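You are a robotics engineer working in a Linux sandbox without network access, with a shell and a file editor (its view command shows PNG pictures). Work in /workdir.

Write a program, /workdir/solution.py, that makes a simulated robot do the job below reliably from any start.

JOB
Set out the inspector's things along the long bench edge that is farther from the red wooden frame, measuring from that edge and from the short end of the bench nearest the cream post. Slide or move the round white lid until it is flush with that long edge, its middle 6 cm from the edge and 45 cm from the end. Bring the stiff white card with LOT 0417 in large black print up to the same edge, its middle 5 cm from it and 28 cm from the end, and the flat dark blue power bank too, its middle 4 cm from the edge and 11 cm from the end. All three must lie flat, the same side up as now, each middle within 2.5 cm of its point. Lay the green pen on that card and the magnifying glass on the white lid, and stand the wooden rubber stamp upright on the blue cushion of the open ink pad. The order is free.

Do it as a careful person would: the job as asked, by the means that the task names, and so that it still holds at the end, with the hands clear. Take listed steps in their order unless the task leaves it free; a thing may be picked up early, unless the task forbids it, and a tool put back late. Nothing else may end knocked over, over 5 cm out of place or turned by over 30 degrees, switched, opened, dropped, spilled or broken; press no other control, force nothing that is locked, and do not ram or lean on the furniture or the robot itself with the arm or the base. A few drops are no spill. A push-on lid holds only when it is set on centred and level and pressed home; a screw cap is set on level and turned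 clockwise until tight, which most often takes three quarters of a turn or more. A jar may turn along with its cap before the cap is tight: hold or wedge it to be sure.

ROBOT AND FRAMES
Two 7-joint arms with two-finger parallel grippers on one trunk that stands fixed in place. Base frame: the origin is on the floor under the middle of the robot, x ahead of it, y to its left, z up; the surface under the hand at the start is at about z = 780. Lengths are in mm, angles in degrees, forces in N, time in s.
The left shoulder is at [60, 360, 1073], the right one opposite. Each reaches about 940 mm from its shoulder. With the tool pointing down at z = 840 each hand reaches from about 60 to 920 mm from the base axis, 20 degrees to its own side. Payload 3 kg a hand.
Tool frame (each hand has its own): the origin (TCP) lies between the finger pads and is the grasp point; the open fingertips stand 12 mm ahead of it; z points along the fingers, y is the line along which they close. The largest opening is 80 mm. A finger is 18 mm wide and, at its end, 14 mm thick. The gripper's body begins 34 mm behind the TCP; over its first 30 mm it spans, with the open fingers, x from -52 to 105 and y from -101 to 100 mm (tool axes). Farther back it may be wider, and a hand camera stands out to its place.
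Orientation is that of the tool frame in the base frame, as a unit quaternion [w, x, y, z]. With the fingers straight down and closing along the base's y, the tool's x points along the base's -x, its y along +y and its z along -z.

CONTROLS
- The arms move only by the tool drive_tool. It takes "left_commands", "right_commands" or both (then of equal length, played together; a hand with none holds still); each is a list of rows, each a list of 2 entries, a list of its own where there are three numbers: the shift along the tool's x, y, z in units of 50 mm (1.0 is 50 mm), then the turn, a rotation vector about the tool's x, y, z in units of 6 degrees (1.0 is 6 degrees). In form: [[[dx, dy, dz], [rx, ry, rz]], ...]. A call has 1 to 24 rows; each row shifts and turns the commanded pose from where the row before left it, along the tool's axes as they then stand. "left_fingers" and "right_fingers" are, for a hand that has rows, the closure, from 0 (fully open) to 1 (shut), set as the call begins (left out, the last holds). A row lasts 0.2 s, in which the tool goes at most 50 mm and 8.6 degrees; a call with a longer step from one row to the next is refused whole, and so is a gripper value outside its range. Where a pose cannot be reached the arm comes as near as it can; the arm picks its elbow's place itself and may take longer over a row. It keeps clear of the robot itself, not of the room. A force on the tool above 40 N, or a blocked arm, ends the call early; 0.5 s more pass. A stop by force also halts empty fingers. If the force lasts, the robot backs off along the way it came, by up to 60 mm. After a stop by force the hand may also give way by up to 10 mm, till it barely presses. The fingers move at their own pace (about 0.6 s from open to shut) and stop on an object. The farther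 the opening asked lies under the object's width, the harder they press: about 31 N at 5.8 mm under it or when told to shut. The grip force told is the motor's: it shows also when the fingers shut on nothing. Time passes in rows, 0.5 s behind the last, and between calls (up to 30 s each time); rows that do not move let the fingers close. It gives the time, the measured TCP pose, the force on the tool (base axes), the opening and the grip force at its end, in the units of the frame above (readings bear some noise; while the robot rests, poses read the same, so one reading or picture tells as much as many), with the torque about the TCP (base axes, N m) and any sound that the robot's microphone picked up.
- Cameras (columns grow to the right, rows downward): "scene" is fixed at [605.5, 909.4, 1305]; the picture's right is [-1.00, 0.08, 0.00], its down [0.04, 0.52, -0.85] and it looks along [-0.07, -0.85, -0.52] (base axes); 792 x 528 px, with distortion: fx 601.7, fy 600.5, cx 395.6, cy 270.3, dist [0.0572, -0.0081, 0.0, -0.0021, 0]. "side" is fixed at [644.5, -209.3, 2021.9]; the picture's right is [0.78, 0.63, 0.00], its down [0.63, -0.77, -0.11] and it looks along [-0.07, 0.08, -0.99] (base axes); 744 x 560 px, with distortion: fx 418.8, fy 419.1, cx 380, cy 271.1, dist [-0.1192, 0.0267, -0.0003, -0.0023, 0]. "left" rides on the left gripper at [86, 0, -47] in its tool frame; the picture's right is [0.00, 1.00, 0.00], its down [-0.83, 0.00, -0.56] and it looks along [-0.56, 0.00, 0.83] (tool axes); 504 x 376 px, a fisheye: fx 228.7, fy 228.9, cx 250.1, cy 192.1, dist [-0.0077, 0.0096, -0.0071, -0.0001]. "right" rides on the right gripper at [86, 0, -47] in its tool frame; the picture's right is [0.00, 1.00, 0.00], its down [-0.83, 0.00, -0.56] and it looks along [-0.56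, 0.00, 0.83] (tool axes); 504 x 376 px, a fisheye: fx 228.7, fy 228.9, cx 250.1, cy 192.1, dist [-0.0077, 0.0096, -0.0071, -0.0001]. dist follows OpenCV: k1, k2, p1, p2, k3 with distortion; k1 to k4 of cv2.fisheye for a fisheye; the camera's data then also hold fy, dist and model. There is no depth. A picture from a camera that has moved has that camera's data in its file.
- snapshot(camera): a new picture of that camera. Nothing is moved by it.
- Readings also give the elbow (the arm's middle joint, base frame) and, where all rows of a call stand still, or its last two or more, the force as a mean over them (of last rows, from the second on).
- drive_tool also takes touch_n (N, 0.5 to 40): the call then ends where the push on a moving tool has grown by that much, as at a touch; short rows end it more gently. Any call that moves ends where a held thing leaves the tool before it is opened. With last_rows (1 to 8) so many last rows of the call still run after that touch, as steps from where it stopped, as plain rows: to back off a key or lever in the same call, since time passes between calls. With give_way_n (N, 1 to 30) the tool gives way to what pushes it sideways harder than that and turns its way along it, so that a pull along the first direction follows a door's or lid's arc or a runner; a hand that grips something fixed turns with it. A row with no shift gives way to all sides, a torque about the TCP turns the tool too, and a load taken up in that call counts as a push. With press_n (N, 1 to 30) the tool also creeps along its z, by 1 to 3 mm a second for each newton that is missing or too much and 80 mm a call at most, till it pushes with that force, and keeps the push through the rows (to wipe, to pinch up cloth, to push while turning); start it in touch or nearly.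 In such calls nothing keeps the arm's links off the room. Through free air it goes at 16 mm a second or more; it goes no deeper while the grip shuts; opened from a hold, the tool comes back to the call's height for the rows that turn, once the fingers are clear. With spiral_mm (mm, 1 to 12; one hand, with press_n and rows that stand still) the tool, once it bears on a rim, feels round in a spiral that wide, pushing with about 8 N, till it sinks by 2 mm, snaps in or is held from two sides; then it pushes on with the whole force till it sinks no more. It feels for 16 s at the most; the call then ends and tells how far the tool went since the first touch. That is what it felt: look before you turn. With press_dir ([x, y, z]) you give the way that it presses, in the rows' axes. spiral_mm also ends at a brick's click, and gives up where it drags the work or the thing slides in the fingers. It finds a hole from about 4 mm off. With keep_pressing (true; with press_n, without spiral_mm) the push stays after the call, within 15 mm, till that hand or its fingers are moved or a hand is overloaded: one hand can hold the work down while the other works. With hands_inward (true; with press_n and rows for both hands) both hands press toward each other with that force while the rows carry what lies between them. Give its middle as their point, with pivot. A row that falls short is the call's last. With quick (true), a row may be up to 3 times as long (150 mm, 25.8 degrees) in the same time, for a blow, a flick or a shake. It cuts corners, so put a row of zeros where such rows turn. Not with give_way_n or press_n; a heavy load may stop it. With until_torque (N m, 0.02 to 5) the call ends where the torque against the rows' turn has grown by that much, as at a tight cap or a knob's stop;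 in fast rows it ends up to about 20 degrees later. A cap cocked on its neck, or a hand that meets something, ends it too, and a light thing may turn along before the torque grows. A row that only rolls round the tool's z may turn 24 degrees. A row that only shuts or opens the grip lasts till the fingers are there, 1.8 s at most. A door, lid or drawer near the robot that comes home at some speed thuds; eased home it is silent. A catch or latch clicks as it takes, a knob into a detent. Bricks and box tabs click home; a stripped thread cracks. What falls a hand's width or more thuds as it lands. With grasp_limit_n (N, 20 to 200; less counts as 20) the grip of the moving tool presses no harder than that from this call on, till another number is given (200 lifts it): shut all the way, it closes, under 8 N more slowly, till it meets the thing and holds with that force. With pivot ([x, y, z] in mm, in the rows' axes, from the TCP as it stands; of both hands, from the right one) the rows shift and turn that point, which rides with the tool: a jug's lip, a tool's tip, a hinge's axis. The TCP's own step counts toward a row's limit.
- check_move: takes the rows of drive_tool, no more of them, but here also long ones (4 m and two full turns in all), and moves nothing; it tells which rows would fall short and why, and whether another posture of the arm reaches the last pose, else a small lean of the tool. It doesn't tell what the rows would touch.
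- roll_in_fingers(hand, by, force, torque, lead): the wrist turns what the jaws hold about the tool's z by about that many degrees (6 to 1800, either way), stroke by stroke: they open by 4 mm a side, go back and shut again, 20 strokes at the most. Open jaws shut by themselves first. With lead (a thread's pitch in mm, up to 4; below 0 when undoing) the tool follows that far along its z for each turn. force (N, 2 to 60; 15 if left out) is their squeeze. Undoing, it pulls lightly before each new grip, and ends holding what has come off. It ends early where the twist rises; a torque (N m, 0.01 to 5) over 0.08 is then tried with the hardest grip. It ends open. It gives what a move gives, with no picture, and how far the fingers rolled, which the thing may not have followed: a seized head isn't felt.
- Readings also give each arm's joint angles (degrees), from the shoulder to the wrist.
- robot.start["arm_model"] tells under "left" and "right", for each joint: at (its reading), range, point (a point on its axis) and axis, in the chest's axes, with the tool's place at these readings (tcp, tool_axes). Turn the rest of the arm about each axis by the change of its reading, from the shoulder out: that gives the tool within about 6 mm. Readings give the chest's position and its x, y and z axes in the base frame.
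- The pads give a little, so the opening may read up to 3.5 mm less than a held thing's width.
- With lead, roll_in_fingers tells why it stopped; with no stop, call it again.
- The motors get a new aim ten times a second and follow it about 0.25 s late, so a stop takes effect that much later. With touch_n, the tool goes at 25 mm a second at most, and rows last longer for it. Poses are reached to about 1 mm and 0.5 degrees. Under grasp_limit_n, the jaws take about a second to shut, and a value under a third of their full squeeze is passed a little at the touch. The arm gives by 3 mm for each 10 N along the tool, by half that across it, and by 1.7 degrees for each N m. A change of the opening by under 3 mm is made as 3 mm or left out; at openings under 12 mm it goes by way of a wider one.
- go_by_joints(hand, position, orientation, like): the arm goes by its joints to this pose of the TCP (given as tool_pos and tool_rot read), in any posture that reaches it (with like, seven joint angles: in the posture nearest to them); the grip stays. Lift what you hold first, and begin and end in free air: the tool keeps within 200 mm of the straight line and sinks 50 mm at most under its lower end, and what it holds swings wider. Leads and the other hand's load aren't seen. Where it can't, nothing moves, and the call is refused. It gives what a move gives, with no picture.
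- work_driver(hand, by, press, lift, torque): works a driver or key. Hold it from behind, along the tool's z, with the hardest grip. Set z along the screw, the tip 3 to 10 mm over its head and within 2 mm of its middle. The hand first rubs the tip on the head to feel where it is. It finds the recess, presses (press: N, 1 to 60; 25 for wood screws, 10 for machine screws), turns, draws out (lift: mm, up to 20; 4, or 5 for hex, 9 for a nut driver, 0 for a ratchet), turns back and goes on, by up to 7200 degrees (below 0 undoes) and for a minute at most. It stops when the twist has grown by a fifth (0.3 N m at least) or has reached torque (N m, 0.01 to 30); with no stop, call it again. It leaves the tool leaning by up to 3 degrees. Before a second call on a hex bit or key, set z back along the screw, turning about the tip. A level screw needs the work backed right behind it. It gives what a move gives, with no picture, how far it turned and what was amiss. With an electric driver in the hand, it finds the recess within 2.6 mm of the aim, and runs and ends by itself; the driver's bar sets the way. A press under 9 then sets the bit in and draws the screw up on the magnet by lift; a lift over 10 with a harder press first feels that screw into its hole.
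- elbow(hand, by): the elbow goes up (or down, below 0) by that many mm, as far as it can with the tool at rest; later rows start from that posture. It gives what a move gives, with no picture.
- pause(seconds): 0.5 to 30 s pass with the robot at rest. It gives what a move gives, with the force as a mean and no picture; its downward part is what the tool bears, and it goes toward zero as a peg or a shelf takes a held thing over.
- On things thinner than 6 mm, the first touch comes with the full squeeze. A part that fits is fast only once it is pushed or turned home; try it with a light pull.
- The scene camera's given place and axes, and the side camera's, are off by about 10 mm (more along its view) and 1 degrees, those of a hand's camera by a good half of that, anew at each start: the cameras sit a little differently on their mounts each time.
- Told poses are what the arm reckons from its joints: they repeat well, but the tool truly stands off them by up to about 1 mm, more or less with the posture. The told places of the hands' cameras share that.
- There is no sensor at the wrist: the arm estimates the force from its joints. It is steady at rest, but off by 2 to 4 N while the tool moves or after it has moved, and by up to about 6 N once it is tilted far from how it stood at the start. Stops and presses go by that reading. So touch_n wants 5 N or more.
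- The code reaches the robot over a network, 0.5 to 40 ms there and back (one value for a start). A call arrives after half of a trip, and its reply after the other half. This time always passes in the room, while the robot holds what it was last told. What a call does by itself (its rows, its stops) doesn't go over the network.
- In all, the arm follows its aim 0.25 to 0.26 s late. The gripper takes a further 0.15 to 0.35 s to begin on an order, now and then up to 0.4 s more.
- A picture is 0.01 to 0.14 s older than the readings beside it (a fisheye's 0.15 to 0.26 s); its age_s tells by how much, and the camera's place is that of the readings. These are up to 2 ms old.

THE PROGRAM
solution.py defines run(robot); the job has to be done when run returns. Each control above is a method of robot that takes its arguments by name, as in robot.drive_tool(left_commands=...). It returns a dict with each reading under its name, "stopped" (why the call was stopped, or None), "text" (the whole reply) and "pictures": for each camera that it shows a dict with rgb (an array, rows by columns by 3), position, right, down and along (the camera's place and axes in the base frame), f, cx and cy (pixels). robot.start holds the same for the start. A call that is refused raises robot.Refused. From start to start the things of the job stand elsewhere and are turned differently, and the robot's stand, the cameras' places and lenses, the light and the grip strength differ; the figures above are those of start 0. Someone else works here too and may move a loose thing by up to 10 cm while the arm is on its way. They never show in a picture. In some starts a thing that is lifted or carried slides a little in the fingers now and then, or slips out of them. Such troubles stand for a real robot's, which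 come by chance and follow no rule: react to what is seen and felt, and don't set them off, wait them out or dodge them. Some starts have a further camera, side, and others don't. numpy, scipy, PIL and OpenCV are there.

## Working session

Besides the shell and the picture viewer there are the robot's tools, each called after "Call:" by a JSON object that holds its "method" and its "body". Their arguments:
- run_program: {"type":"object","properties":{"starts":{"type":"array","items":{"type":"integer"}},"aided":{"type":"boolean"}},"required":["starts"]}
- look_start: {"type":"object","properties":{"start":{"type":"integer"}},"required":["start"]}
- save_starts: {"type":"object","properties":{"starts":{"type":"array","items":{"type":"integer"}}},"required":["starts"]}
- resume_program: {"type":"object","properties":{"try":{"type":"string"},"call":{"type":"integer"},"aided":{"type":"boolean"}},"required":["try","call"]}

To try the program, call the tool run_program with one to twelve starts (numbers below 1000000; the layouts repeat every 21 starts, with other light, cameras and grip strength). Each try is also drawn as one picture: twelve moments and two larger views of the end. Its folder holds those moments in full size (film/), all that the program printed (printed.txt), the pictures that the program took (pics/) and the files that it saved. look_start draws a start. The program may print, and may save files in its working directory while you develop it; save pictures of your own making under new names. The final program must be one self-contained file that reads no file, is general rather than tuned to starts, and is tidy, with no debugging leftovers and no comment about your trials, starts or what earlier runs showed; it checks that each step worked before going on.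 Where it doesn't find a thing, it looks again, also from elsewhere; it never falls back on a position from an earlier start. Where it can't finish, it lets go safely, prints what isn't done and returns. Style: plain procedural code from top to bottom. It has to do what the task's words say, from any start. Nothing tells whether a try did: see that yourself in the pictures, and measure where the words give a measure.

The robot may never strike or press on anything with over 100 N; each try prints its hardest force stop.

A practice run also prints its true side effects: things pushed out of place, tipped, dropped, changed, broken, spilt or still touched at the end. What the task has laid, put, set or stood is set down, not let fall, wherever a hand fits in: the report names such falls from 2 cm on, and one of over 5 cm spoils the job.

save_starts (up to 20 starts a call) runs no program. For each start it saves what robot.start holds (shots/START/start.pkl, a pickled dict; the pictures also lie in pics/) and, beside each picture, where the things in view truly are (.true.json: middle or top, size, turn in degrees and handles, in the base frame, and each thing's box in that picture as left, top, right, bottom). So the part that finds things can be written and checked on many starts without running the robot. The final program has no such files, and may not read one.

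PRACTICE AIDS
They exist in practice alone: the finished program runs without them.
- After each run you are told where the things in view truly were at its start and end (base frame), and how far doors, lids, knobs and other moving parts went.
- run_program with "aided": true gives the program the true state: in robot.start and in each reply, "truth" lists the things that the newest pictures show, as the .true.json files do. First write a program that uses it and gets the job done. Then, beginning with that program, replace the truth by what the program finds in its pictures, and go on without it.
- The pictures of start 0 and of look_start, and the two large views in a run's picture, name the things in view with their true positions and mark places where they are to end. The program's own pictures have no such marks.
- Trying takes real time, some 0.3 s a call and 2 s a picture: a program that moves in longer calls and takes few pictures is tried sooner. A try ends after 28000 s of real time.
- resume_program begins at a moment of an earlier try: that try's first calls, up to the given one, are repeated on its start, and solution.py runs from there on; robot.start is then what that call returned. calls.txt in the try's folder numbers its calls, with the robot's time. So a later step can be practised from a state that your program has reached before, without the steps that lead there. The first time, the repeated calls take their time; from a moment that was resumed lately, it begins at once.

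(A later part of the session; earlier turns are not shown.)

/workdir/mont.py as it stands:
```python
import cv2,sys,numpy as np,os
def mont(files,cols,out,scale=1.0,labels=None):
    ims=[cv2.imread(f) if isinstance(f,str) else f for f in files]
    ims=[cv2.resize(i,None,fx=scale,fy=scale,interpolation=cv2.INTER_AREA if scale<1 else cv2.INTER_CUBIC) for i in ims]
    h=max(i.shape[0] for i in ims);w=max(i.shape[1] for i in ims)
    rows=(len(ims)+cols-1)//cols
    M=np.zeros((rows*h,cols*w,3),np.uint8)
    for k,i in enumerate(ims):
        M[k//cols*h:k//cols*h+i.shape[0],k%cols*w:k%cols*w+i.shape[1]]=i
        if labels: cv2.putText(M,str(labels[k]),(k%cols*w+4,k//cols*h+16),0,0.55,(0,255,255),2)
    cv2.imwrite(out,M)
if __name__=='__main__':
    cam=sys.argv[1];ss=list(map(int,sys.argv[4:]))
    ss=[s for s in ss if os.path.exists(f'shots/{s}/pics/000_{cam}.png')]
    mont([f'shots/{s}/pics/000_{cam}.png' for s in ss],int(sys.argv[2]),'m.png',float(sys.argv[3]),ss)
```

```bash
cd /workdir && cat parts/3_track.py parts/4_plan.py
```

```text
# ---------------------------------------------------------------- keeping track of the things

def support(name, xy):
    """The flat thing that a loose thing rests on with its middle at xy, if any, and its height."""
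    if name in LOOSE:
        for other, pose in state["things"].items():
            if other not in LOOSE and footprint_distance(other, pose, xy) < 0:
                return other, pose[2] + SOLIDS[other][0][5]
    return None, TABLE


def settled(view, name, pose, overlap):
    """A fit, made again at the height of what the thing turns out to rest on."""
    z = support(name, pose[:2])[1]
    return (pose, overlap) if abs(z - pose[2]) < 2 else fit(view, name, raised(pose, z))


def miss(view, name):
    """Forget a thing that doesn't show. If it was missed like this before, it is merely hidden."""
    sight = np.r_[state["things"][name][:2], view["origin"]]
    if not any((np.abs(sight - other) < (8, 8, 40, 40, 40)).all() for other in state["missed"]):
        state["missed"].append(sight)
        state["last known"][name] = state["things"].pop(name)


def observe(view):
    """Update the things' poses from a view. A thing that isn't where it should be is forgotten."""
    things, seen = state["things"], {}
    for name in LOOKS:
        twin = TWINS.get(name)
        if twin in things and not in_view(view, twin, things[twin]):
            continue
        known = things.get(name, state["last known"].get(name))
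        if known is not None and not in_view(view, name, known):
            if name in things:
                continue
            known = None
        pose, overlap = (None, 0.0) if known is None else settled(view, name, *fit(view, name, known))
        found = overlap > FAIR_FIT and np.linalg.norm(pose[:2] - known[:2]) < 15
        if overlap < SURE_FIT[name] + 0.05:
            elsewhere, better = detect(view, name)
            if better > FAIR_FIT:
                elsewhere, better = settled(view, name, elsewhere, better)
            if better > overlap + 0.1 * found:
                found = found and better <= SURE_FIT[name]
                pose, overlap = (pose, overlap) if found else (elsewhere, better)
        taken = pose is not None and name not in LOOSE and any(
            footprint_distance(other, things[other], pose[:2]) < 0 for other in things.keys() - LOOSE - {name})
        if (found or (overlap > SURE_FIT[name] and not taken)) and overlap > seen.get(twin, 0):
            things.pop(twin, None)
            error = doubt(view, pose)
            if (name not in things or error < 1.2 * state["doubts"][name]
                    or np.linalg.norm(pose[:2] - known[:2]) > 4 + 6 * error):
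                things[name], state["doubts"][name] = pose, error
            seen[name] = overlap
        elif name in things and np.linalg.norm(view["origin"] - known[:3]) < 330:
            miss(view, name)
    return seen


def is_found(name):
    return name in state["things"] or TWINS.get(name) in state["things"]


def is_done(name):
    things = state["things"]
    if name not in things:
        return False
    if name in GOALS:
        return bool((np.abs(to_bench(things[name][:2]) - GOALS[name]) < (9, 17)).all())
    base = BASES[name]
    if not is_ready(name):
        return False
    shift, turn = in_frame(things[name][:2], things[base]), things[name][3] - things[base][3]
    if name == "stamp":
        corners = shift + turned(grid((-31, 31), (-15, 15)), turn)
        return bool((np.abs(corners) < (48, 29)).all())
    return bool(footprint_distance(base, things[base], things[name][:2]) < (-30 if name == "magnifier" else -18))


def is_ready(name):
    """Whether the thing is found, and the base that it goes on is in its place."""
    base = BASES.get(name)
    return name in state["things"] and (base is None or (is_done(base) if base in GOALS else base in state["things"]))


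# ---------------------------------------------------------------- room and reach

def tool_rotation(poses):
    return Rotation.from_euler("ZY", poses[..., 3:] + [0, 180], degrees=True)


def tip_depth(tilt):
    """How far the fingertips are below the TCP."""
    return 12 * np.cos(np.radians(tilt)) + 9 * np.abs(np.sin(np.radians(tilt)))


def azimuth(hand, poses):
    return np.degrees(np.arctan2(poses[..., 1] - SHOULDER[1] * SIDES[hand], poses[..., 0] - SHOULDER[0]))


def wrist_roll(hand, poses):
    """How far the arm's last joint is from the middle of its range."""
    return poses[..., 3] - azimuth(hand, poses) + 45 * SIDES[hand]


def unwound(hand, poses):
    """The same poses, with the whole turns of yaw that the wrist can follow."""
    poses, roll = np.array(poses, float), wrist_roll(hand, np.asarray(poses))
    poses[..., 3] += wrapped(roll) - roll
    return poses


def as_discs(centres, radii):
    return np.dstack([centres, np.broadcast_to(radii, centres.shape[:2])])


def hand_discs(poses, gap):
    """The hand at each pose as level discs: x, y, the height of the underside, and the radius."""
    parts = np.array(BODY + [(0, side * (gap / 2 + y), z, radius) for side in (1, -1) for y, z, radius in FINGER])
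    centres = poses[:, None, :3] + parts[:, :3] @ tool_rotation(poses).as_matrix().transpose(0, 2, 1)
    centres[..., 2] -= parts[:, 3] * np.abs(np.sin(np.radians(poses[:, 4:])))
    return as_discs(centres, parts[:, 3])


def thing_discs(name, poses):
    """A thing at each pose as level discs."""
    parts = []
    for x, y, half_x, half_y, radius, _ in SOLIDS[name]:
        xs, ys = (np.linspace(-half, half, 1 + int(np.ceil(half / 8))) for half in (half_x - radius, half_y - radius))
        parts += [(x + a, y + b, radius) for a in xs for b in ys]
    parts = np.array(parts)
    shifts = turned(parts[:, :2], poses[:, 3:4])
    return as_discs(poses[:, None, :3] + np.pad(shifts, ((0, 0), (0, 0), (0, 1))), parts[:, 2])


def gap_to(name, pose, discs):
    """How far discs are from a thing. Heights are known better, so room above it counts more."""
    xy = in_frame(discs[..., :2], pose)
    return np.min([np.maximum(box_distance(xy, *box[:5]) - discs[..., 3], 3 * (discs[..., 2] - pose[2] - box[5]))
                   for box in SOLIDS[name]], 0)


def clearance(discs, ignore):
    """For each set of discs, the least distance to the clutter and to the things not ignored."""
    cells = np.moveaxis(to_bench(discs[..., :2]) + 300, -1, 0) / CELL
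    gaps = [ndimage.map_coordinates(state["clutter"], cells, order=1, mode="nearest") - discs[..., 3]]
    gaps += [gap_to(name, pose, discs) for name, pose in state["things"].items() if name not in ignore]
    return np.min(gaps, (0, 2))


def arm_margin(hand, poses, gap, ignore):
    """For each pose, the least of the hand's clearance and of the reach, roll and bend to spare."""
    axis = tool_rotation(poses).apply([0, 0, 1])
    tcp = poses[:, :3] - SHOULDER * [1, SIDES[hand], 1]
    flange = tcp - 207 * axis
    along = (flange * axis).sum(1)
    stretch = np.hypot(along, np.linalg.norm(flange - along[:, None] * axis, axis=1) - 88)
    span = np.linalg.norm(tcp[:, :2], axis=1)
    outward = np.degrees(np.arcsin((axis * tcp)[:, :2].sum(1) / span))
    discs = hand_discs(poses, gap)
    return np.min([clearance(discs, ignore), discs[:, :len(BODY), 2].min(1) - TABLE,
                   (710 - stretch) / 2, (150 - np.abs(wrist_roll(hand, poses))) / 2,
                   AMPLE + 3 * (np.maximum(span - 380, 0) / 15 - outward)], 0)


def toll(margins, wanted=AMPLE):
    """The cost of a way along which there are these margins."""
    lack = np.maximum(wanted - margins, 0)
    return lack.max() + 0.1 * lack.sum()


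def setbacks_at(hand, poses):
    return sum((np.abs(poses - pose) < (40, 40, 40, 25, 10)).all(-1)
               for other_hand, pose in state["setbacks"] if other_hand == hand)


def posture_cost(hand, poses):
    """Prefer an upright hand, an easy wrist, to go on as the hand now stands, and not to repeat a setback."""
    change = np.abs(poses[:, 3:] - hand_pose(hand)[3:]).sum(1)
    return (0.15 * np.abs(poses[:, 4]) + 0.008 * np.abs(wrist_roll(hand, poses) - 45 * SIDES[hand])
            + (np.minimum(0.05 * change, 1.5) if hand == state["working"] else 2) + 4 * setbacks_at(hand, poses))


def best_route(start, end, margins_at):
    """The best way between two poses of a hand: straight, or by a lane along the bench's edge."""
    routes = [[start, end]]
    for lane in LANES:
        a, b = (np.r_[from_bench([lane, to_bench(pose[:2])[1]]), pose[2:]] for pose in (start, end))
        routes += [[start, a, *turn, b, end] for turn in ([], [np.r_[a[:3], b[3:]]], [np.r_[b[:3], a[3:]]])]
    options = []
    for route in routes:
        margins = margins_at(stepped(route, 15))
        options.append((toll(margins) + 0.03 * len(margins), margins.min(), route))
    return min(options, key=lambda option: option[0])


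# ---------------------------------------------------------------- planning a step

def cost_of(plan):
    return plan["cost"]


def goal_spots(name):
    """Poses in which a thing would be set out, each followed by a cost."""
    if name in GOALS:
        yaws = (state["skew"] + 90, state["skew"] - 90) if name in GRIPS else (state["things"][name][3],)
        return np.array([(*from_bench(np.add(GOALS[name], (0, shift))), TABLE, yaw, 0.5 * abs(shift))
                         for shift in (0, -5, 5, -10, 10) for yaw in yaws])
    base = state["things"][BASES[name]]
    spots = []
    for along, across, turn, flip in product(*RESTS[name], (0, 180)):
        yaw = base[3] + turn + flip
        cost = 0.3 * np.hypot(along - RESTS[name][0][0], across) + (0 if name == "magnifier" else 0.2 * abs(turn))
        spots.append((*(base[:2] + turned((along, across), yaw)), base[2] + SOLIDS[BASES[name]][0][5], yaw, cost))
    spots = np.array(spots)
    discs = thing_discs(name, spots)
    spots[:, 4] += 0.15 * np.maximum(discs[..., 3] - to_bench(discs[..., :2])[..., 0], 0).max(1)
    return spots


def aside_spots(name, keep_clear):
    """Free poses for a thing that has to wait, clear of some discs; the nearer its goal, the better."""
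    pose = state["things"][name]
    goal = GOALS.get(name) or GOALS.get(BASES[name]) or to_bench(pose[:2])
    spots = np.array([(*from_bench((u, v)), TABLE, pose[3] + turn, 0.03 * np.hypot(u - goal[0], v - goal[1]))
                      for u in range(40, 260, 20) for v in range(80, 1000, 20)
                      for turn in ((0, 45, -45, 90, -90) if name in BASES else (0,))])
    discs = thing_discs(name, spots)
    free = (clearance(discs, {name}) > 8) & ((to_bench(discs[..., :2]).min(2) - discs[..., 3]).min(1) > 0)
    for other in GOALS:
        if other != name and other in state["things"] and not is_done(other):
            free &= gap_to(other, goal_spots(other)[0], discs).min(1) > 12
    spots = spots[free][np.argsort(spots[free, 4])]
    return np.array([spot for spot in spots[:600] if gap_to(name, spot, keep_clear).min(initial=99) > 8])


def grip_options(name, spots, ignore, onto):
    """Plans, as yet without a way, for the better ways to take a thing and to put it on one of the spots."""
    pose = state["things"][name]
    spot_room = clearance(thing_discs(name, spots), ignore | {name, onto})
    for hand, (rank, (gap, width, tips, *ways)) in product(SIDES, enumerate(GRIPS[name])):
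        along, across, turn, tilt, index = np.array(list(product(*ways, TILTS, range(len(spots))))).T
        picks, places = (
            unwound(hand, np.column_stack([at[..., :2] + turned(np.c_[along, across], at[..., 3]),
                                           at[..., 2] + tips + tip_depth(tilt), at[..., 3] + turn, tilt]))
            for at in (pose, spots[index]))
        margins = np.min([arm_margin(hand, picks, gap, ignore | {name, support(name, pose[:2])[0]}),
                          arm_margin(hand, places, gap, ignore | {name, onto}), spot_room[index]], 0)
        costs = (2 * np.maximum(AMPLE - margins, 0) + spots[index, 4] + 0.15 * np.abs(along - along[0])
                 + posture_cost(hand, picks) + 0.015 * np.abs(places[:, 3] - picks[:, 3]) + 6 * rank)
        ranked = costs.argsort()
        for i in {*ranked[:3], *(ranked[tilt[ranked] == lean][0] for lean in TILTS)}:
            yield {"cost": costs[i], "margin": margins[i], "name": name, "hand": hand, "start": picks[i],
                   "end": places[i], "spot": spots[index[i], :4], "gap": gap, "width": width}


def plan_carry(name, spots, ignore, onto):
    """Choose the hand, the grip, the spot and the way to lift a thing and set it down."""
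    pose, plans = state["things"][name], []
    for option in sorted(grip_options(name, spots, ignore, onto), key=cost_of):
        if len(plans) > 30 or any(plan["cost"] < option["cost"] for plan in plans):
            break

        def margins_at(poses):
            held = carried(pose, option["start"], poses)
            return np.min([arm_margin(option["hand"], poses, option["width"], ignore | {name}),
                           clearance(thing_discs(name, held), ignore | {name}),
                           to_bench(held[:, :2]).min(1) / 3 + 5], 0)

        for lift in LIFTS:
            z = option["start"][2] - pose[2] + TABLE + lift
            cost, margin, route = best_route(raised(option["start"], z), raised(option["end"], z), margins_at)
            plans.append({**option, "cost": option["cost"] + cost + 0.2 * (lift - LIFTS[0]),
                          "margin": min(option["margin"], margin), "route": route})
    plan = min(plans, key=cost_of)
    plan["swept"] = np.vstack([*hand_discs(np.array([plan["start"], plan["end"]]), plan["gap"]),
                               *thing_discs(name, plan["spot"][None])])
    return plan


def carried(pose, pick, poses):
    """Where a thing that was gripped at pick is, for each pose of the hand."""
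    turn = poses[:, 3] - pick[3]
    return np.column_stack([poses[:, :2] + turned(pose[:2] - pick[:2], turn),
                            poses[:, 2] + pose[2] - pick[2], pose[3] + turn])


def slide_path(name, spots, ignore):
    """The best way along the top to one of the spots: its margin, its first leg and its poses."""
    pose = state["things"][name]
    allowance = np.clip(ENOUGH + 2 - clearance(thing_discs(name, pose[None]), ignore)[0], 0, 10)
    options = []
    for spot in spots[:25]:
        end, leg = np.r_[spot[:2], pose[2:]], spot[:2] - pose[:2]
        vias = [leg]
        if np.linalg.norm(leg) > 30:
            vias += [leg / 2 + side * turned(leg, 90) / np.linalg.norm(leg) for side in (-90, -50, -25, 25, 50, 90)]
            vias += [corner for corner in (leg * (1, 0), leg * (0, 1)) if np.linalg.norm(corner) > 8]
        for via in vias:
            if via is leg or to_bench(pose[:2] + via).min() > 35:
                path = stepped([pose, pose + np.r_[via, 0, 0], end], 8)
                margins = clearance(thing_discs(name, path), ignore) + allowance
                length = np.linalg.norm(via) + np.linalg.norm(leg - via)
                options.append((toll(margins, 9) + spot[4] + 0.04 * length, margins.min(), via, path))
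    return min(options, key=lambda option: option[0])[1:]


def plan_slide(name, spots, ignore):
    """Plan one stroke with the shut fingers on top of a thing, which follows them only in part.

    Upright fingers dig in on a stroke away from their shoulder, so there they trail, or the other hand works.
    """
    pose, ignore = state["things"][name], ignore | {name}
    path_margin, leg, path = slide_path(name, spots, ignore)
    distance = np.linalg.norm(leg) + 1e-6
    reaches = np.arange(60)
    room = reaches[footprint_distance(name, pose, pose[:2] + reaches[:, None] * leg / distance) < -14].max()
    heading, top = np.degrees(np.arctan2(leg[1], leg[0])), pose[2] + SOLIDS[name][0][5]
    postures = [(yaw, 0) for yaw in range(0, 360, 30)] + [(heading, 22)]
    options = []
    for hand, share, (yaw, tilt) in product(SIDES, (1, 0.5, 0), postures):
        behind = share * min(0.35 * distance, room, 28)
        length = min(distance / FOLLOW + 2, (behind + room) / 0.55)
        poses = unwound(hand, [(*(pose[:2] + (t - behind) * leg / distance), top + tip_depth(tilt), yaw, tilt)
                               for t in np.linspace(0, length, 5)])
        poses[:, 3] = poses[0, 3]
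        margin = arm_margin(hand, poses, 0, ignore).min()
        digging = 5 if tilt else 20 * ramp(abs(wrapped(heading - azimuth(hand, pose))), *DIGGING[name])
        options.append({
            "cost": 2 * max(AMPLE - margin, 0) + 4 * (1 - share) + digging + posture_cost(hand, poses)[0],
            "margin": min(margin, path_margin), "name": name, "hand": hand, "start": poses[0], "end": poses[-1],
            "spot": pose + np.r_[0.55 * length * leg / distance, 0, 0], "gap": 0,
            "left to go": np.linalg.norm(path[-1] - pose)})
    plan = min(options, key=cost_of)
    plan["swept"] = np.vstack([*hand_discs(stepped([plan["start"], plan["end"]], 20), 0), *thing_discs(name, path)])
    return plan


def plan_move(name, spots, ignore=frozenset(), onto=None):
    return plan_carry(name, spots, ignore, onto) if name in GRIPS else plan_slide(name, spots, ignore)


def plan_righting(pose):
    """Plan to take the fallen stamp by its knob where it lies, and to lean the hand over till it stands."""
    gap, width = GRIPS[FALLEN][0][:2]
    swing = np.array([0, 0, 10, 20, 30, 45, 60, 75, 85, 85])
    heights = 15 * np.cos(np.radians(swing)) + 59 * np.sin(np.radians(swing)) + np.r_[3, [12] * 8, 0]
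    room = min(clearance(thing_discs(FALLEN, pose[None]), {FALLEN})[0], to_bench(pose[:2])[0] - 40,
               clearance(thing_discs("stamp", pose[None] + [0, 0, 0, 90]), {FALLEN})[0])
    options = []
    for hand in SIDES:
        arc = unwound(hand, [(*pose[:2], pose[2] + z, pose[3], 42 - lean) for z, lean in zip(heights, swing)])
        margins = np.minimum(arm_margin(hand, arc, gap, {FALLEN}), room)
        options.append({
            "cost": toll(margins) + posture_cost(hand, arc)[0], "margin": margins.min(), "name": FALLEN, "hand": hand,
            "start": arc[0], "route": list(arc[1:-1]), "end": arc[-1], "spot": pose, "gap": gap, "width": width})
    return min(options, key=cost_of)


def plan_for_fallen():
    """Plan to stand the fallen stamp up or, where that is awkward, to lay it somewhere better first."""
    pose = state["things"][FALLEN]
    plan = plan_righting(pose)
    if plan["margin"] >= ENOUGH and setbacks_at(plan["hand"], plan["start"]) < 3:
        return plan
    spots = [np.r_[from_bench((u, v)), TABLE, yaw]
             for u, v, yaw in product((90, 150), range(620, 1000, 60), range(0, 360, 20))]
    spots = np.array([(*spot, 2 * plan_righting(spot)["cost"] + 0.02 * np.linalg.norm(spot[:2] - pose[:2]))
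                      for spot in spots])
    return plan_move(FALLEN, spots[spots[:, 4].argsort()[:30]])


def making_room(name, waiting):
    """Plans that would help a thing to its goal: to move what is in its way, or to bring it nearer."""
    pose, spots = state["things"][name], goal_spots(name)
    loose = [other for other in waiting if other != name]
    swept = plan_move(name, spots, set(loose), BASES.get(name))["swept"]
    for other in loose:
        if gap_to(other, state["things"][other], swept).min() < ENOUGH:
            aside = aside_spots(other, swept)
            if len(aside):
                yield plan_move(other, aside[:120])
    if name in GRIPS:
        aside = aside_spots(name, np.zeros((0, 4)))
        far = np.linalg.norm(pose[:2] - spots[0, :2])
        nearer = [spot for spot in aside if np.linalg.norm(spot[:2] - spots[0, :2]) < far - 100]
        if nearer:
            yield plan_move(name, np.array(nearer[::len(nearer) // 120 + 1]))


def wants_truing(name):
    """Whether a thing that is slid could still be brought nearer its point, with nothing on it yet."""
    things = state["things"]
    if name in GRIPS or any(support(other, pose[:2])[0] == name for other, pose in things.items()):
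        return False
    return np.linalg.norm(to_bench(things[name][:2]) - GOALS[name]) > 4 and state["tries"][name] < MOST_TRIES / 2


def next_plan():
    """The next step of the job, or None if there is none to be taken."""
    waiting = [name for name in ORDER if name in state["things"] and state["tries"][name] < MOST_TRIES
               and (not is_done(name) or wants_truing(name))]
    plans = []
    for name in filter(is_ready, waiting):
        plan = plan_move(name, goal_spots(name), onto=BASES.get(name))
        if is_done(name) and (plan["left to go"] < 4 or plan["margin"] < ENOUGH):
            continue
        if plan["margin"] >= ENOUGH:
            return plan
        plans.append(plan)
    for plan in plans:
        for other_plan in making_room(plan["name"], [name for name in waiting if not is_done(name)]):
            if other_plan["margin"] >= ENOUGH:
                return other_plan
    if FALLEN in state["things"] and state["tries"][FALLEN] < MOST_TRIES:
        plans.append(plan_for_fallen())
    return max((plan for plan in plans if plan["margin"] > BRUSHING), key=lambda plan: plan["margin"], default=None)
```

```bash
cd /workdir && cat parts/5_move.py; cat falltest.py
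```

```text
# ---------------------------------------------------------------- moving

def reading(hand, key):
    return state["readings"][f"{hand}_{key}"]


def hand_rotation(hand):
    return Rotation.from_quat(np.roll(reading(hand, "tool_rot"), -1))


def hand_pose(hand):
    axes = hand_rotation(hand).as_matrix()
    angles = np.degrees([np.arctan2(-axes[0, 1], axes[1, 1]), np.arcsin(axes[2, 0])])
    return unwound(hand, np.r_[reading(hand, "tool_pos"), angles])


def drive(robot, hand, waypoints, stride=40, rest=0, **options):
    """Take a hand through poses in straight lines, and rest for some rows. False if it was stopped."""
    start = hand_pose(hand)
    position, rotation, rows = start[:3], hand_rotation(hand), []
    for pose in stepped([start, *waypoints], stride):
        turn = (rotation.inv() * tool_rotation(pose)).as_rotvec(degrees=True)
        turn /= max(np.linalg.norm(turn) / 8.4, 1)
        rows.append([(rotation.inv().apply(pose[:3] - position) / 50).tolist(), (turn / 6).tolist()])
        position, rotation = pose[:3], rotation * Rotation.from_rotvec(turn, degrees=True)
    rows += [STILL] * rest
    for first in range(0, len(rows), 24):
        state["readings"] = robot.drive_tool(**{f"{hand}_commands": rows[first:first + 24]}, **options)
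        if state["readings"]["stopped"]:
            return False
    return True


def is_at(hand, pose, mm, degrees):
    off = hand_pose(hand) - pose
    return np.linalg.norm(off[:3]) < mm and np.linalg.norm(off[3:]) < degrees


def set_fingers(robot, hand, gap):
    state["readings"] = robot.drive_tool(**{f"{hand}_commands": [STILL] * 3, f"{hand}_fingers": 1 - gap / 80})


def hover(name, pose):
    """The pose above a working pose from which a thing is looked at; trailing fingers mustn't hide it."""
    ahead = 0 if name in GRIPS else (HOVER - TABLE) * np.tan(np.radians(pose[4]))
    return np.r_[pose[:2] + turned((ahead, 0), pose[3]), HOVER, pose[3:]]


def rise(robot, hand):
    """Lift an empty hand straight up, clear of the things."""
    if hand_pose(hand)[2] < HOVER - 10:
        drive(robot, hand, [raised(hand_pose(hand), HOVER)], 20, rest=2)


def travel(robot, hand, pose, **options):
    """Take an empty hand to a pose above the things, with the other hand out of the way."""
    if state["working"] not in (hand, None):
        park(robot, state["working"])
    state["working"] = hand
    for _ in range(2):
        rise(robot, hand)
        route = best_route(hand_pose(hand), pose, lambda poses: arm_margin(hand, poses, 80, set()))[2]
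        drive(robot, hand, route[1:], rest=2, **options)
        if is_at(hand, pose, 6, 3):
            return True
    return False


def park(robot, hand):
    travel(robot, hand, PARKED[hand])
    state["working"] = None


def feel_down(robot, hand, pose, beyond):
    """Lower a hand ever more slowly to a pose, and up to beyond it. Gives the height of a touch, or None."""
    for above, stride, touch in ((24, 20, 9), (7, 2.5, 9), (-beyond, 1.2, 5)):
        target = raised(pose, pose[2] + above)
        if hand_pose(hand)[2] > target[2] and not drive(robot, hand, [target], stride, touch_n=touch):
            return hand_pose(hand)[2]
    return None


def snapshot(robot, hand):
    picture = robot.snapshot(camera=hand)["pictures"][hand]
    return prepare({"hand": hand, "picture": picture, "tcp": hand_pose(hand)[:3],
                    "tool": hand_rotation(hand).as_matrix(), "gap": reading(hand, "finger_gap")})


def look(robot, hand):
    state["seen"] = observe(snapshot(robot, hand))


def go_to_station(robot, hand, u, v, height, yaw):
    pose = unwound(hand, [*from_bench((u, v)), TABLE + height, yaw + state["skew"], 0])
    travel(robot, hand, pose, **{f"{hand}_fingers": 0})


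# ---------------------------------------------------------------- the steps of the job

def step_clear(robot):
    """Draw both hands level, away from the bags' film, then lift them. False if something hangs on one."""
    shifts = {hand: hand_rotation(hand).inv().apply([-5, 5 * side, 0]) / 50 for hand, side in SIDES.items()}
    state["readings"] = robot.drive_tool(
        **{f"{hand}_commands": [[shift.tolist(), STILL[1]]] * 14 + [STILL] * 2 for hand, shift in shifts.items()})
    for hand in SIDES:
        level = hand_pose(hand)
        for _ in range(3):
            if drive(robot, hand, [raised(level, OVERHEAD)], 20, touch_n=8):
                break
            drive(robot, hand, [level, level + [40, 0, 0, 0, 0], level], 10)
        else:
            return False
    return True


def survey(robot):
    """Find the bench, calibrate the cameras, and chart the things and the clutter."""
    for back in (0, 80, 160):
        views = []
        for hand, side in SIDES.items():
            drive(robot, hand, [np.array([380 - back, 330 * side, OVERHEAD, 0, 0])], rest=2)
            views.append(snapshot(robot, hand))
        if find_bench(views):
            break
    else:
        return False
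    drive(robot, "left", [PARKED["left"]])
    for station in STATIONS:
        go_to_station(robot, *station)
        views.append(snapshot(robot, station[0]))
    for _ in range(2):
        sightings = agreed_sightings([prepare(view) for view in views])
        calibrate(sightings)
        find_bench([prepare(view) for view in views])
    for view, name, pose in sightings:
        if doubt(view, pose) < state["doubts"].get(name, np.inf):
            state["things"][name], state["doubts"][name] = fit(view, name, pose)[0], doubt(view, pose)
    map_clutter(views)
    return True


def look_for(robot, name):
    """Look for a thing from around where it last was, then from all along the bench."""
    stations = list(STATIONS)
    if name in state["last known"]:
        v = to_bench(state["last known"][name][:2])[1]
        hand = "left" if v < 560 else "right"
        stations = [(hand, 110, v, 230, 0), (hand, 150, v, 190, 50 * SIDES[hand])] + sorted(
            stations, key=lambda station: abs(station[2] - v))
    stations += [("left" if v < 560 else "right", 100, v, 170, 0) for v in range(100, 1100, 150)]
    for station in stations:
        go_to_station(robot, *station)
        look(robot, station[0])
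        if is_found(name):
            return True
    return False


def caution(plan):
    """Where room is short, the hand goes slowly and stops at a touch."""
    return {"touch_n": 9} if plan["margin"] < ENOUGH else {}


def expect(name, pose):
    state["things"][name], state["doubts"][name] = np.array(pose), np.inf


def still_there(robot, hand, name):
    """Take a last look at a thing from close by. False if it has gone."""
    view, known = snapshot(robot, hand), state["things"][name]
    pose, overlap = fit(view, name, known)
    if overlap < FAIR_FIT or np.linalg.norm(pose[:2] - known[:2]) > 10:
        miss(view, name)
    return name in state["things"]


def slide(robot, plan):
    """Press the shut fingers lightly on a thing and draw it along. False if they didn't meet it."""
    hand, start = plan["hand"], plan["start"]
    touch = feel_down(robot, hand, start, 4)
    if touch is None or touch > start[2] + 4:
        return False
    expect(plan["name"], plan["spot"])
    return drive(robot, hand, [raised(start, touch - 3), raised(plan["end"], touch - 3)], 2.5)


def carry(robot, plan):
    """Grip a thing, carry it low, and set it down. False if the grip failed or the way was barred."""
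    name, hand, pick, route = plan["name"], plan["hand"], plan["start"], plan["route"]
    pose, base = state["things"][name], support(name, plan["spot"][:2])[0]

    def holding():
        return abs(reading(hand, "finger_gap") - plan["width"]) < 6

    def where_held():
        return carried(pose, pick, hand_pose(hand)[None])[0]

    feel_down(robot, hand, pick, 0)
    if hand_pose(hand)[2] > pick[2] + 3:
        return False
    set_fingers(robot, hand, 0)
    barred = not holding()
    if holding():
        low = raised(plan["end"], min(route[-1][2], plan["end"][2] + 24))
        moved = (drive(robot, hand, route[:1], 8) and drive(robot, hand, route[1:], 18, **caution(plan))
                 and drive(robot, hand, [low], 20, rest=1, touch_n=9))
        expect(name, where_held())
        barred = holding() and not (moved and is_at(hand, low, 8, 4))
        if holding() and not barred and (base is None or still_there(robot, hand, base)):
            feel_down(robot, hand, plan["end"], plan["spot"][2] - TABLE + 5)
        elif holding():
            passed = stepped([pick, *route], 18)
            passed = passed[:np.linalg.norm(passed - hand_pose(hand), axis=1).argmin() + 1]
            drive(robot, hand, [raised(at, max(at[2], route[0][2])) for at in passed[::-1]], 20)
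            feel_down(robot, hand, pick, 5)
        expect(name, raised(where_held(), support(name, where_held()[:2])[1]))
    set_fingers(robot, hand, plan["gap"])
    return not barred


def take_step(robot, plan):
    """Carry out a plan if its thing has just been seen from above; else go there first. Then look."""
    name, hand = plan["name"], plan["hand"]
    above = hover(name, plan["start"])
    checked = name in state["seen"] and is_at(hand, above, 30 if name in GRIPS else 120, 35)
    smooth = travel(robot, hand, above, **{f"{hand}_fingers": 1 - plan["gap"] / 80}, **caution(plan))
    state["tries"][name] += 1
    if checked and smooth:
        top = state["things"][name][2] + max(box[5] for box in SOLIDS[name])
        smooth = drive(robot, hand, [raised(plan["start"], top + 32)], 20, touch_n=9)
        if smooth and still_there(robot, hand, name):
            smooth = (carry if name in GRIPS else slide)(robot, plan)
        where = state["things"].get(name, plan["start"])[:2]
        travel(robot, hand, hover(name, np.r_[where, hand_pose(hand)[2:]]))
    look(robot, hand)
    if not smooth or not (checked or name in state["seen"]):
        state["setbacks"].append((hand, plan["start"]))


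def set_out(robot):
    """Take steps until a look over the whole row shows nothing more to do."""
    given_up, inspected = set(), False
    while True:
        missing = [name for name in THINGS if not is_found(name) and name not in given_up]
        plan = None if missing else next_plan()
        if missing:
            if not look_for(robot, missing[0]) or state["searches"] > MOST_TRIES:
                given_up.add(missing[0])
            state["searches"] += 1
        elif plan:
            take_step(robot, plan)
            inspected = False
        elif inspected:
            return
        else:
            for v in (580, 420, 200):
                go_to_station(robot, "left", 100, v, 190, 0)
                look(robot, "left")
            inspected = True


def do_job(robot):
    if not step_clear(robot):
        print("A hand is snagged, and can't be moved without dragging something along.")
    elif not survey(robot):
        print("The bench was not found.")
    else:
        set_out(robot)


def withdraw(robot):
    """Set down whatever the working hand still holds, and take the hand away."""
    hand = state["working"]
    if hand is not None:
        gap = reading(hand, "finger_gap")
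        if gap > 5 and reading(hand, "grip_force") > 10:
            drive(robot, hand, [raised(hand_pose(hand), TABLE + 12)], 3, touch_n=5)
            set_fingers(robot, hand, min(gap + 25, 80))
        park(robot, hand)


def run(robot):
    state.clear()
    state.update({
        "readings": robot.start, "working": None, "tries": dict.fromkeys(LOOKS, 0), "searches": 0,
        "setbacks": [], "missed": [],
        "mount": {hand: np.zeros(6) for hand in SIDES}, "corner": np.array([0.0, 2000]), "skew": 0.0,
        "things": {}, "doubts": {}, "last known": {}, "seen": {}, "templates": {}, "clutter": np.full((2, 2), 999.0),
    })
    for stage in (do_job, withdraw):
        try:
            stage(robot)
        except robot.Refused as refusal:
            print("The robot refused a move:", refusal)
    undone = [name for name in ORDER if not is_done(name)]
    print("Not done: " + ", ".join(undone) if undone else "All six things are set out.")


# ---- dev only: drop the stamp on purpose and recover
_set_out, _carry = set_out, carry
def set_out(robot):
    rng = np.random.default_rng(int(abs(state['things']['pen'][0])*1000))
    _set_out(robot)
    for k in range(5):
        if not is_done('stamp'): break
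        global carry
        done = []
        def carry(robot, plan):
            hand, pick = plan['hand'], plan['start']
            for _ in range(500):
                pad = state['things']['ink pad']
                xy = pad[:2] + rng.uniform(-110, 110, 2) if rng.random() < .5 else from_bench((rng.uniform(50, 260), rng.uniform(540, 950)))
                to = unwound(hand, np.r_[xy, TABLE + 86, rng.uniform(0, 360), rng.choice([-40, 40])])
                if to_bench(xy)[0] > 50 and to_bench(xy)[1] > 540 and clearance(np.array([[[*xy, 999, 85]]]), set())[0] > 0 and arm_margin(hand, stepped([raised(pick, TABLE + 105), raised(to, TABLE+105), to], 15), 56, {'stamp'}).min() > 4: break
            feel_down(robot, hand, pick, 0); set_fingers(robot, hand, 0)
            drive(robot, hand, [raised(pick, TABLE + 105), raised(to, TABLE + 105), to], 18)
            expect('stamp', np.r_[xy, TABLE, 0]); set_fingers(robot, hand, 56); set_fingers(robot, hand, 56); done.append(1)
            _p('DROPPED at', to_bench(xy)); return True
        saved = GRIPS['stamp']; GRIPS['stamp'] = [(56, 31, 45, (0,), (0,), (90, 270))] if k%5 else saved
        for _ in range(4):
            if done: break
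            state['tries'] = dict.fromkeys(LOOKS, 0)
            take_step(robot, plan_move('stamp', np.r_[state['things']['stamp'], 0][None], onto='ink pad'))
        carry = _carry; GRIPS['stamp'] = saved
        t = _T['stamp'].copy(); t0 = state['readings']['time']; state['searches'] = 0; state['setbacks'].clear()
        state['tries'] = dict.fromkeys(LOOKS, 0)
        _set_out(robot)
        print('fell', to_bench(t[:2]), t[2:], '->', 'OK' if is_done('stamp') else 'FAILED', (_T['stamp'][:3] - _T['ink pad'][:3]), 'tries', state['tries']['stamp'], state['tries'][FALLEN], 'searches', state['searches'], f"{state['readings']['time']-t0:.0f}s")
```

```bash
cd /workdir && grep -n "stamp" runs/038_start84/dev.txt | cut -c1-190 | sed -n 1,60p; cat runs/038_start84/printed.txt | tail
```

```text
189:PLAN stamp right m15.2 c8.1 from [231.8 802.7] [ 59.4  14.7 -20. ] to [231.  553.1] [ 73.4 -29.9 -20. ] spot [231.  553.1] 90 ('route', [[200.0, 803.0], [200.0, 553.0]], 89) 0.8s
191:  look#28 stamp [231.7 802.4] z0 y137 e[1.  1.3]
192:PLAN stamp right m15.2 c6.8 from [231.7 802.4] [ 59.4  16.8 -20. ] to [231.  553.1] [ 73.4 -29.9 -20. ] spot [231.  553.1] 90 ('route', [[200.0, 802.0], [200.0, 553.0]], 89) 0.4s
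195:  close#29 stamp True score 0.87 shift 0.9 true 1.6
200:      TRUE stamp [ 780. -304.  819.  -44.    0.] -> [ 780. -304.  848.  -44.    0.]
202:      TRUE stamp [ 780. -304.  848.  -44.    0.] -> [ 728. -127.  819.  -73.   75.]
204:      TRUE stamp [ 728. -127.  819.  -73.   75.] -> [718. -94. 805. 106. 104.]
208:  look#30 ink pad [234.5 558.8] z0 y91 e[-1.2 -0.2]; fallen stamp [156.9 575.3] z14 y113 s0.67
209:PLAN fallen stamp right m30.7 c38.4 from [156.9 575.3] [ 29. 113.   0.] to [ 90. 680.] [ 15. 100.   0.] spot [ 90. 680.] 100 ('route', [], 45) 0.8s
211:  look#31 ink pad [235.  560.4] z0 y90 e[-0.6 -1.8]; stamp MISSING
213:  look#32 fallen stamp [156.4 573.4] z14 y111 s0.74
214:PLAN fallen stamp right m32.8 c40.2 from [156.4 573.4] [ 30.6 110.8  12. ] to [ 90. 680.] [ 16.6 100.   12. ] spot [ 90. 680.] 100 ('route', [], 47) 1.1s
216:  look#33 ink pad [234.6 559.7] z0 y90 e[-1.1 -1. ]; stamp [166.3 597.9] z14 y131 e[-1.5 -5. ]
217:PLAN stamp right m15.2 c7.5 from [166.3 597.9] [ 73.4  10.7 -20. ] to [230.6 560. ] [ 73.4 -25.3 -20. ] spot [230.6 560. ] 95 ('route', [], 89) 0.4s
219:  look#34 fallen stamp [155.  575.7] z14 y117 s0.65
220:PLAN fallen stamp left m18.4 c40.5 from [155.  575.7] [ 30.8 -63.1 -14. ] to [ 90. 680.] [ 16.8 -80.  -14. ] spot [ 90. 680.] 100 ('route', [], 47) 1.1s
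225:  look#35 ink pad [236.6 557.8] z0 y90 e[1.  0.8]; stamp [164.  586.7] z14 y103 e[-3.8  6.2]
226:PLAN stamp left m13.5 c11.7 from [164.  586.7] [ 73.4 -17.1 -20. ] to [232.6 551.8] [ 73.4 -30.4 -20. ] spot [232.6 551.8] 90 ('route', [], 89) 0.7s
228:  look#36 ink pad [234.7 558.2] z0 y89 e[-1.   0.4]; fallen stamp [155.6 571.8] z14 y111 s0.61
229:PLAN fallen stamp right m24.2 c42.0 from [155.6 571.8] [ 30.8 110.6 -14. ] to [ 90. 680.] [ 16.8 100.  -14. ] spot [ 90. 680.] 100 ('route', [], 47) 0.9s
235:PLAN fallen stamp right m31.0 c41.6 from [155.6 571.8] [ 29.  110.6   0. ] to [ 90. 680.] [ 15. 100.   0.] spot [ 90. 680.] 100 ('route', [], 45) 0.8s
237:  look#38 ink pad [234.5 560.2] z0 y90 e[-1.2 -1.6]; stamp [167.8 595.6] z14 y89 e[ 0.  -2.7]
238:PLAN stamp right m14.8 c6.8 from [167.8 595.6] [ 73.4 -16.4 -20. ] to [230.5 560.2] [ 73.4 -15.1 -20. ] spot [230.5 560.2] 90 ('route', [], 89) 0.4s
240:  look#39 fallen stamp [155.7 573.2] z14 y112 s0.60
241:PLAN fallen stamp right m27.1 c42.0 from [155.7 573.2] [ 31.6 112.4  24. ] to [ 90. 680.] [ 17.6 100.   24. ] spot [ 90. 680.] 100 ('route', [], 48) 1.3s
243:  look#40 ink pad [234.9 560.6] z0 y90 e[-0.8 -2. ]; stamp [166.3 591.3] z14 y105 e[-1.5  1.6]
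244:PLAN stamp right m15.4 c8.3 from [166.3 591.3] [ 73.4  44.8 -20. ] to [230.4 566.2] [ 73.4  24.7 -20. ] spot [230.4 566.2] 85 ('route', [], 89) 0.3s
246:  look#41 fallen stamp [151.8 573.7] z14 y125 s0.63
247:PLAN fallen stamp right m15.1 c44.5 from [179.8 612.7] [ 43.  -54.6   0. ] to [114.2 721.5] [ 29. -60.   0.] spot [ 90. 680.] 120 ('route', [], 59) 1.1s
249:  look#42 ink pad [234.7 558.6] z0 y90 e[-1. -0.]; stamp [165.2 594.4] z14 y106 e[-2.6 -1.5]
250:PLAN stamp left m14.9 c11.9 from [165.2 594.4] [ 73.4 -13.5 -20. ] to [230.6 552.6] [ 73.4 -30.1 -20. ] spot [230.6 552.6] 90 ('route', [], 89) 0.5s
254:  look#43 fallen stamp [155.9 573.4] z14 y113 s0.61
255:PLAN fallen stamp left m18.4 c45.1 from [155.9 573.4] [ 30.8 -67.3 -14. ] to [ 90. 680.] [ 16.8 -80.  -14. ] spot [ 90. 680.] 100 ('route', [], 47) 0.7s
257:  look#44 ink pad [236.2 557. ] z0 y90 e[0.5 1.6]; stamp [164.6 584.9] z14 y105 e[-3.2  8. ]
258:PLAN stamp right m13.7 c15.0 from [164.6 584.9] [ 73.4 -15.4 -20. ] to [232.2 557. ] [ 73.4 -30.2 -20. ] spot [232.2 557. ] 90 ('route', [], 89) 0.5s
263:  look#45 fallen stamp [154.4 572.7] z14 y112 s0.61
264:PLAN fallen stamp right m35.0 c44.2 from [154.4 572.7] [ 30.6 111.5  12. ] to [ 90. 680.] [ 16.6 100.   12. ] spot [ 90. 680.] 100 ('route', [], 47) 0.7s
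266:  look#46 ink pad [234.2 560.5] z0 y90 e[-1.5 -1.9]; stamp [166.  598.5] z14 y128 e[-1.8 -5.6]
267:PLAN stamp right m15.1 c10.7 from [166.  598.5] [ 73.4  53.3 -20. ] to [230.2 560.5] [ 73.4  14.8 -20. ] spot [230.2 560.5] 90 ('route', [], 89) 0.3s
269:  look#47 fallen stamp [151.4 572.3] z14 y132 s0.54
270:PLAN fallen stamp right m16.6 c39.6 from [151.4 572.3] [ 29.  -47.8   0. ] to [150. 740.] [ 15. -60.   0.] spot [150. 740.] 120 ('route', [], 45) 1.1s
272:  look#48 stamp [161.  590.1] z14 y100 e[-6.8  2.8]
273:PLAN stamp right m14.8 c10.9 from [161.  590.1] [ 73.4  10.5 -20. ] to [230.2 560.5] [ 73.4  -0.2 -20. ] spot [230.2 560.5] 90 ('route', [], 89) 0.4s
275:  look#49 fallen stamp [153.6 575.1] z14 y117 s0.63
276:PLAN fallen stamp right m24.2 c44.6 from [153.6 575.1] [ 30.8 117.2 -14. ] to [ 90. 680.] [ 16.8 100.  -14. ] spot [ 90. 680.] 100 ('route', [], 47) 0.9s
279:PLAN fallen stamp right m14.2 c45.4 from [175.7 617.7] [ 43.  117.2   0. ] to [ 98.5 727.2] [ 29. 100.   0.] spot [ 90. 680.] 100 ('route', [], 59) 1.0s
281:  look#51 stamp MISSING
283:  look#52 fallen stamp [157.2 573.5] z14 y108 s0.70
284:PLAN fallen stamp right m27.1 c45.9 from [157.2 573.5] [ 31.6 108.1  24. ] to [ 90. 680.] [ 17.6 100.   24. ] spot [ 90. 680.] 100 ('route', [], 48) 0.9s
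287:  look#53 fallen stamp [155.3 572. ] z14 y119 s0.64
288:PLAN fallen stamp right m15.6 c46.4 from [179.  613.7] [ 44.6 119.4  12. ] to [ 98.5 727.2] [ 30.6 100.   12. ] spot [ 90. 680.] 100 ('route', [], 61) 0.9s
291:PLAN fallen stamp right m35.0 c45.7 from [155.3 572. ] [ 29.  119.4   0. ] to [ 90. 680.] [ 15. 100.   0.] spot [ 90. 680.] 100 ('route', [], 45) 0.7s
293:  look#55 ink pad [234.5 560.4] z0 y90 e[-1.2 -1.8]; stamp [172.3 604.4] z14 y117 e[  4.5 -11.5]
294:PLAN stamp left m14.0 c11.8 from [172.3 604.4] [ 73.4  12.5 -20. ] to [231.  554.1] [ 73.4 -20.3 -20. ] spot [231.  554.1] 85 ('route', [], 89) 0.3s
298:  look#56 fallen stamp [155.2 575.6] z14 y119 s0.67
299:PLAN fallen stamp left m18.4 c49.1 from [155.2 575.6] [ 30.8 -60.6 -14. ] to [ 90. 680.] [ 16.8 -80.  -14. ] spot [ 90. 680.] 100 ('route', [], 47) 0.7s
301:  look#57 stamp [163.2 586.5] z14 y102 e[-4.6  6.4]
302:PLAN stamp right m15.3 c15.8 from [163.2 586.5] [ 73.4 -18.  -20. ] to [230.5 560.7] [ 73.4 -25.3 -20. ] spot [230.5 560.7] 95 ('route', [], 89) 0.4s
307:  look#58 fallen stamp [155.6 572.4] z14 y110 s0.60
308:PLAN fallen stamp right m18.9 c48.0 from [172.1 617.5] [ 45.6 109.8  24. ] to [ 98.5 727.2] [ 31.6 100.   24. ] spot [ 90. 680.] 100 ('route', [], 62) 0.7s
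Not done: stamp
calls 319 time 863.6 tries [0, 3, 7, 2, 24, 24, 2, 2] searches 3
```

```bash
cd /workdir && ls runs/038_start84 runs/038_start84/pics | head -30; cat rv.py; sed -n 196,212p runs/038_start84/dev.txt | cut -c1-170
```

```text
runs/038_start84:
calls.txt
dev.pkl
dev.txt
film
film.png
pics
printed.txt
solution.py

runs/038_start84/pics:
000_left.json
000_left.png
000_right.json
000_right.png
000_scene.json
000_scene.png
000_side.json
000_side.png
006_left.json
006_left.png
008_right.json
008_right.png
012_right.json
012_right.png
015_right.json
015_right.png
017_right.json
017_right.png
020_right.json
"""python3 rv.py run,start,look,name ...   replays a look"""
import os; os.environ['OMP_NUM_THREADS']='1'
import sys,pickle,copy
from final import *
from mont import mont
np.set_printoptions(suppress=True,precision=1)
_c={}
def getview(run,s,i):
    if (run,s) not in _c: _c.clear(); _c[run,s]=pickle.load(open(f'runs/{run}_start{s}/dev.pkl','rb'))
    d=_c[run,s]; T=state.get('templates',{}); state.update(copy.deepcopy(d['state'])); state['templates']=T
    e=d['views'][int(i)]; state['things']={n:p.copy() for n,p in e['before'].items()}
    return prepare(dict(e['view'])),e
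def overlay(v,n,p,im,col):
    for sl in LOOKS[n].values():
        m=(outline_distance(sl,p,v['origin'],v['rays'])<0).astype(np.uint8); im[(cv2.dilate(m,np.ones((3,3)))-m)>0]=col
if __name__=='__main__':
    out=[];lab=[]
    for a in sys.argv[1:]:
        run,s,i,n=a.split(','); n=[k for k in LOOKS if n in k][0]; v,e=getview(run,s,i)
        im=v['picture']['rgb'][...,::-1].copy(); im[~v['open']]//=2; k=state['things'].get(n); t=a
        if k is not None:
            p,sc=fit(v,n,k); overlay(v,n,k,im,(0,255,255)); overlay(v,n,p,im,(255,0,255)); t+=f' loc {sc:.2f} iv{int(in_view(v,n,k))}'
        p,sc=detect(v,n); t+=f' det {sc:.2f}'
        if p is not None and sc>0: overlay(v,n,p,im,(0,0,255))
        out.append(im); lab.append(t)
    mont(out,min(4,len(out)),'m.png',0.9,lab)
    160 t326 r n2 {'touch_n': 9} [ 780.9 -303.7  864.4] F [-0.2 -0.4 -1.8] gap 56.0 q7 -25.7  
    161 t328 r n8 {'touch_n': 9} [ 781.  -303.8  845.9] F [ 0.2 -2.5 -2.3] gap 56.0 q7 -26.0  
    162 t330 r n6 {'touch_n': 5} [ 781.  -303.8  839.8] F [-0.3 -1.9 -1.5] gap 56.0 q7 -26.3  
    163 t331 r n3 {'right_fingers': 1.0} [ 781.  -303.8  840. ] F [-0.1 -1.7 -1.2] gap 30.0 q7 -26.3  
      TRUE stamp [ 780. -304.  819.  -44.    0.] -> [ 780. -304.  848.  -44.    0.]
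    164 t333 r n4  [ 781.  -303.5  869. ] F [-0.5 -2.9 -1.7] gap 30.0 q7 -25.3  
      TRUE stamp [ 780. -304.  848.  -44.    0.] -> [ 728. -127.  819.  -73.   75.]
    165 t336 r n18  [ 749.  -123.3  870.1] F [-0.7 -0.7 -0.3] gap 0.0 q7 33.4 STOP stopped in row 13 (right hand): the held thing left the tool; the commanded pose is now
      TRUE stamp [ 728. -127.  819.  -73.   75.] -> [718. -94. 805. 106. 104.]
    166 t337 r n3 {'right_fingers': 0.30000000000000004} [ 749.1 -123.5  870.1] F [-0.6 -0.9 -0.2] gap 56.5 q7 33.4  
    167 t339 r n4  [ 749.1 -123.3  904.6] F [-2.2  0.8 -0.5] gap 56.5 q7 33.7  
    168 t340 r n3  [ 749.1 -123.3  905.6] F [-2.   0.2 -0.8] gap 56.5 q7 33.7  
  look#30 ink pad [234.5 558.8] z0 y91 e[-1.2 -0.2]; fallen stamp [156.9 575.3] z14 y113 s0.67
PLAN fallen stamp right m30.7 c38.4 from [156.9 575.3] [ 29. 113.   0.] to [ 90. 680.] [ 15. 100.   0.] spot [ 90. 680.] 100 ('route', [], 45) 0.8s
    170 t350 r n23 {'right_fingers': 0.30000000000000004} [706.5 -75.9 904.4] F [ 0.5  0.1 -1.7] gap 56.5 q7 -87.4  
  look#31 ink pad [235.  560.4] z0 y90 e[-0.6 -1.8]; stamp MISSING
    172 t358 r n20 {'right_fingers': 0} [ 660.9 -123.3 1010.5] F [-1.  -0.2  0.7] gap 80.0 q7 18.1  
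```

```bash
cd /workdir && python3 rv.py 038,84,30,fallen 038,84,32,fallen 038,84,33,fallen 038,84,34,fallen 038,84,35,fallen 038,84,38,fallen 038,84,40,fallen 038,84,41,fallen
```

```text
(no output)
```

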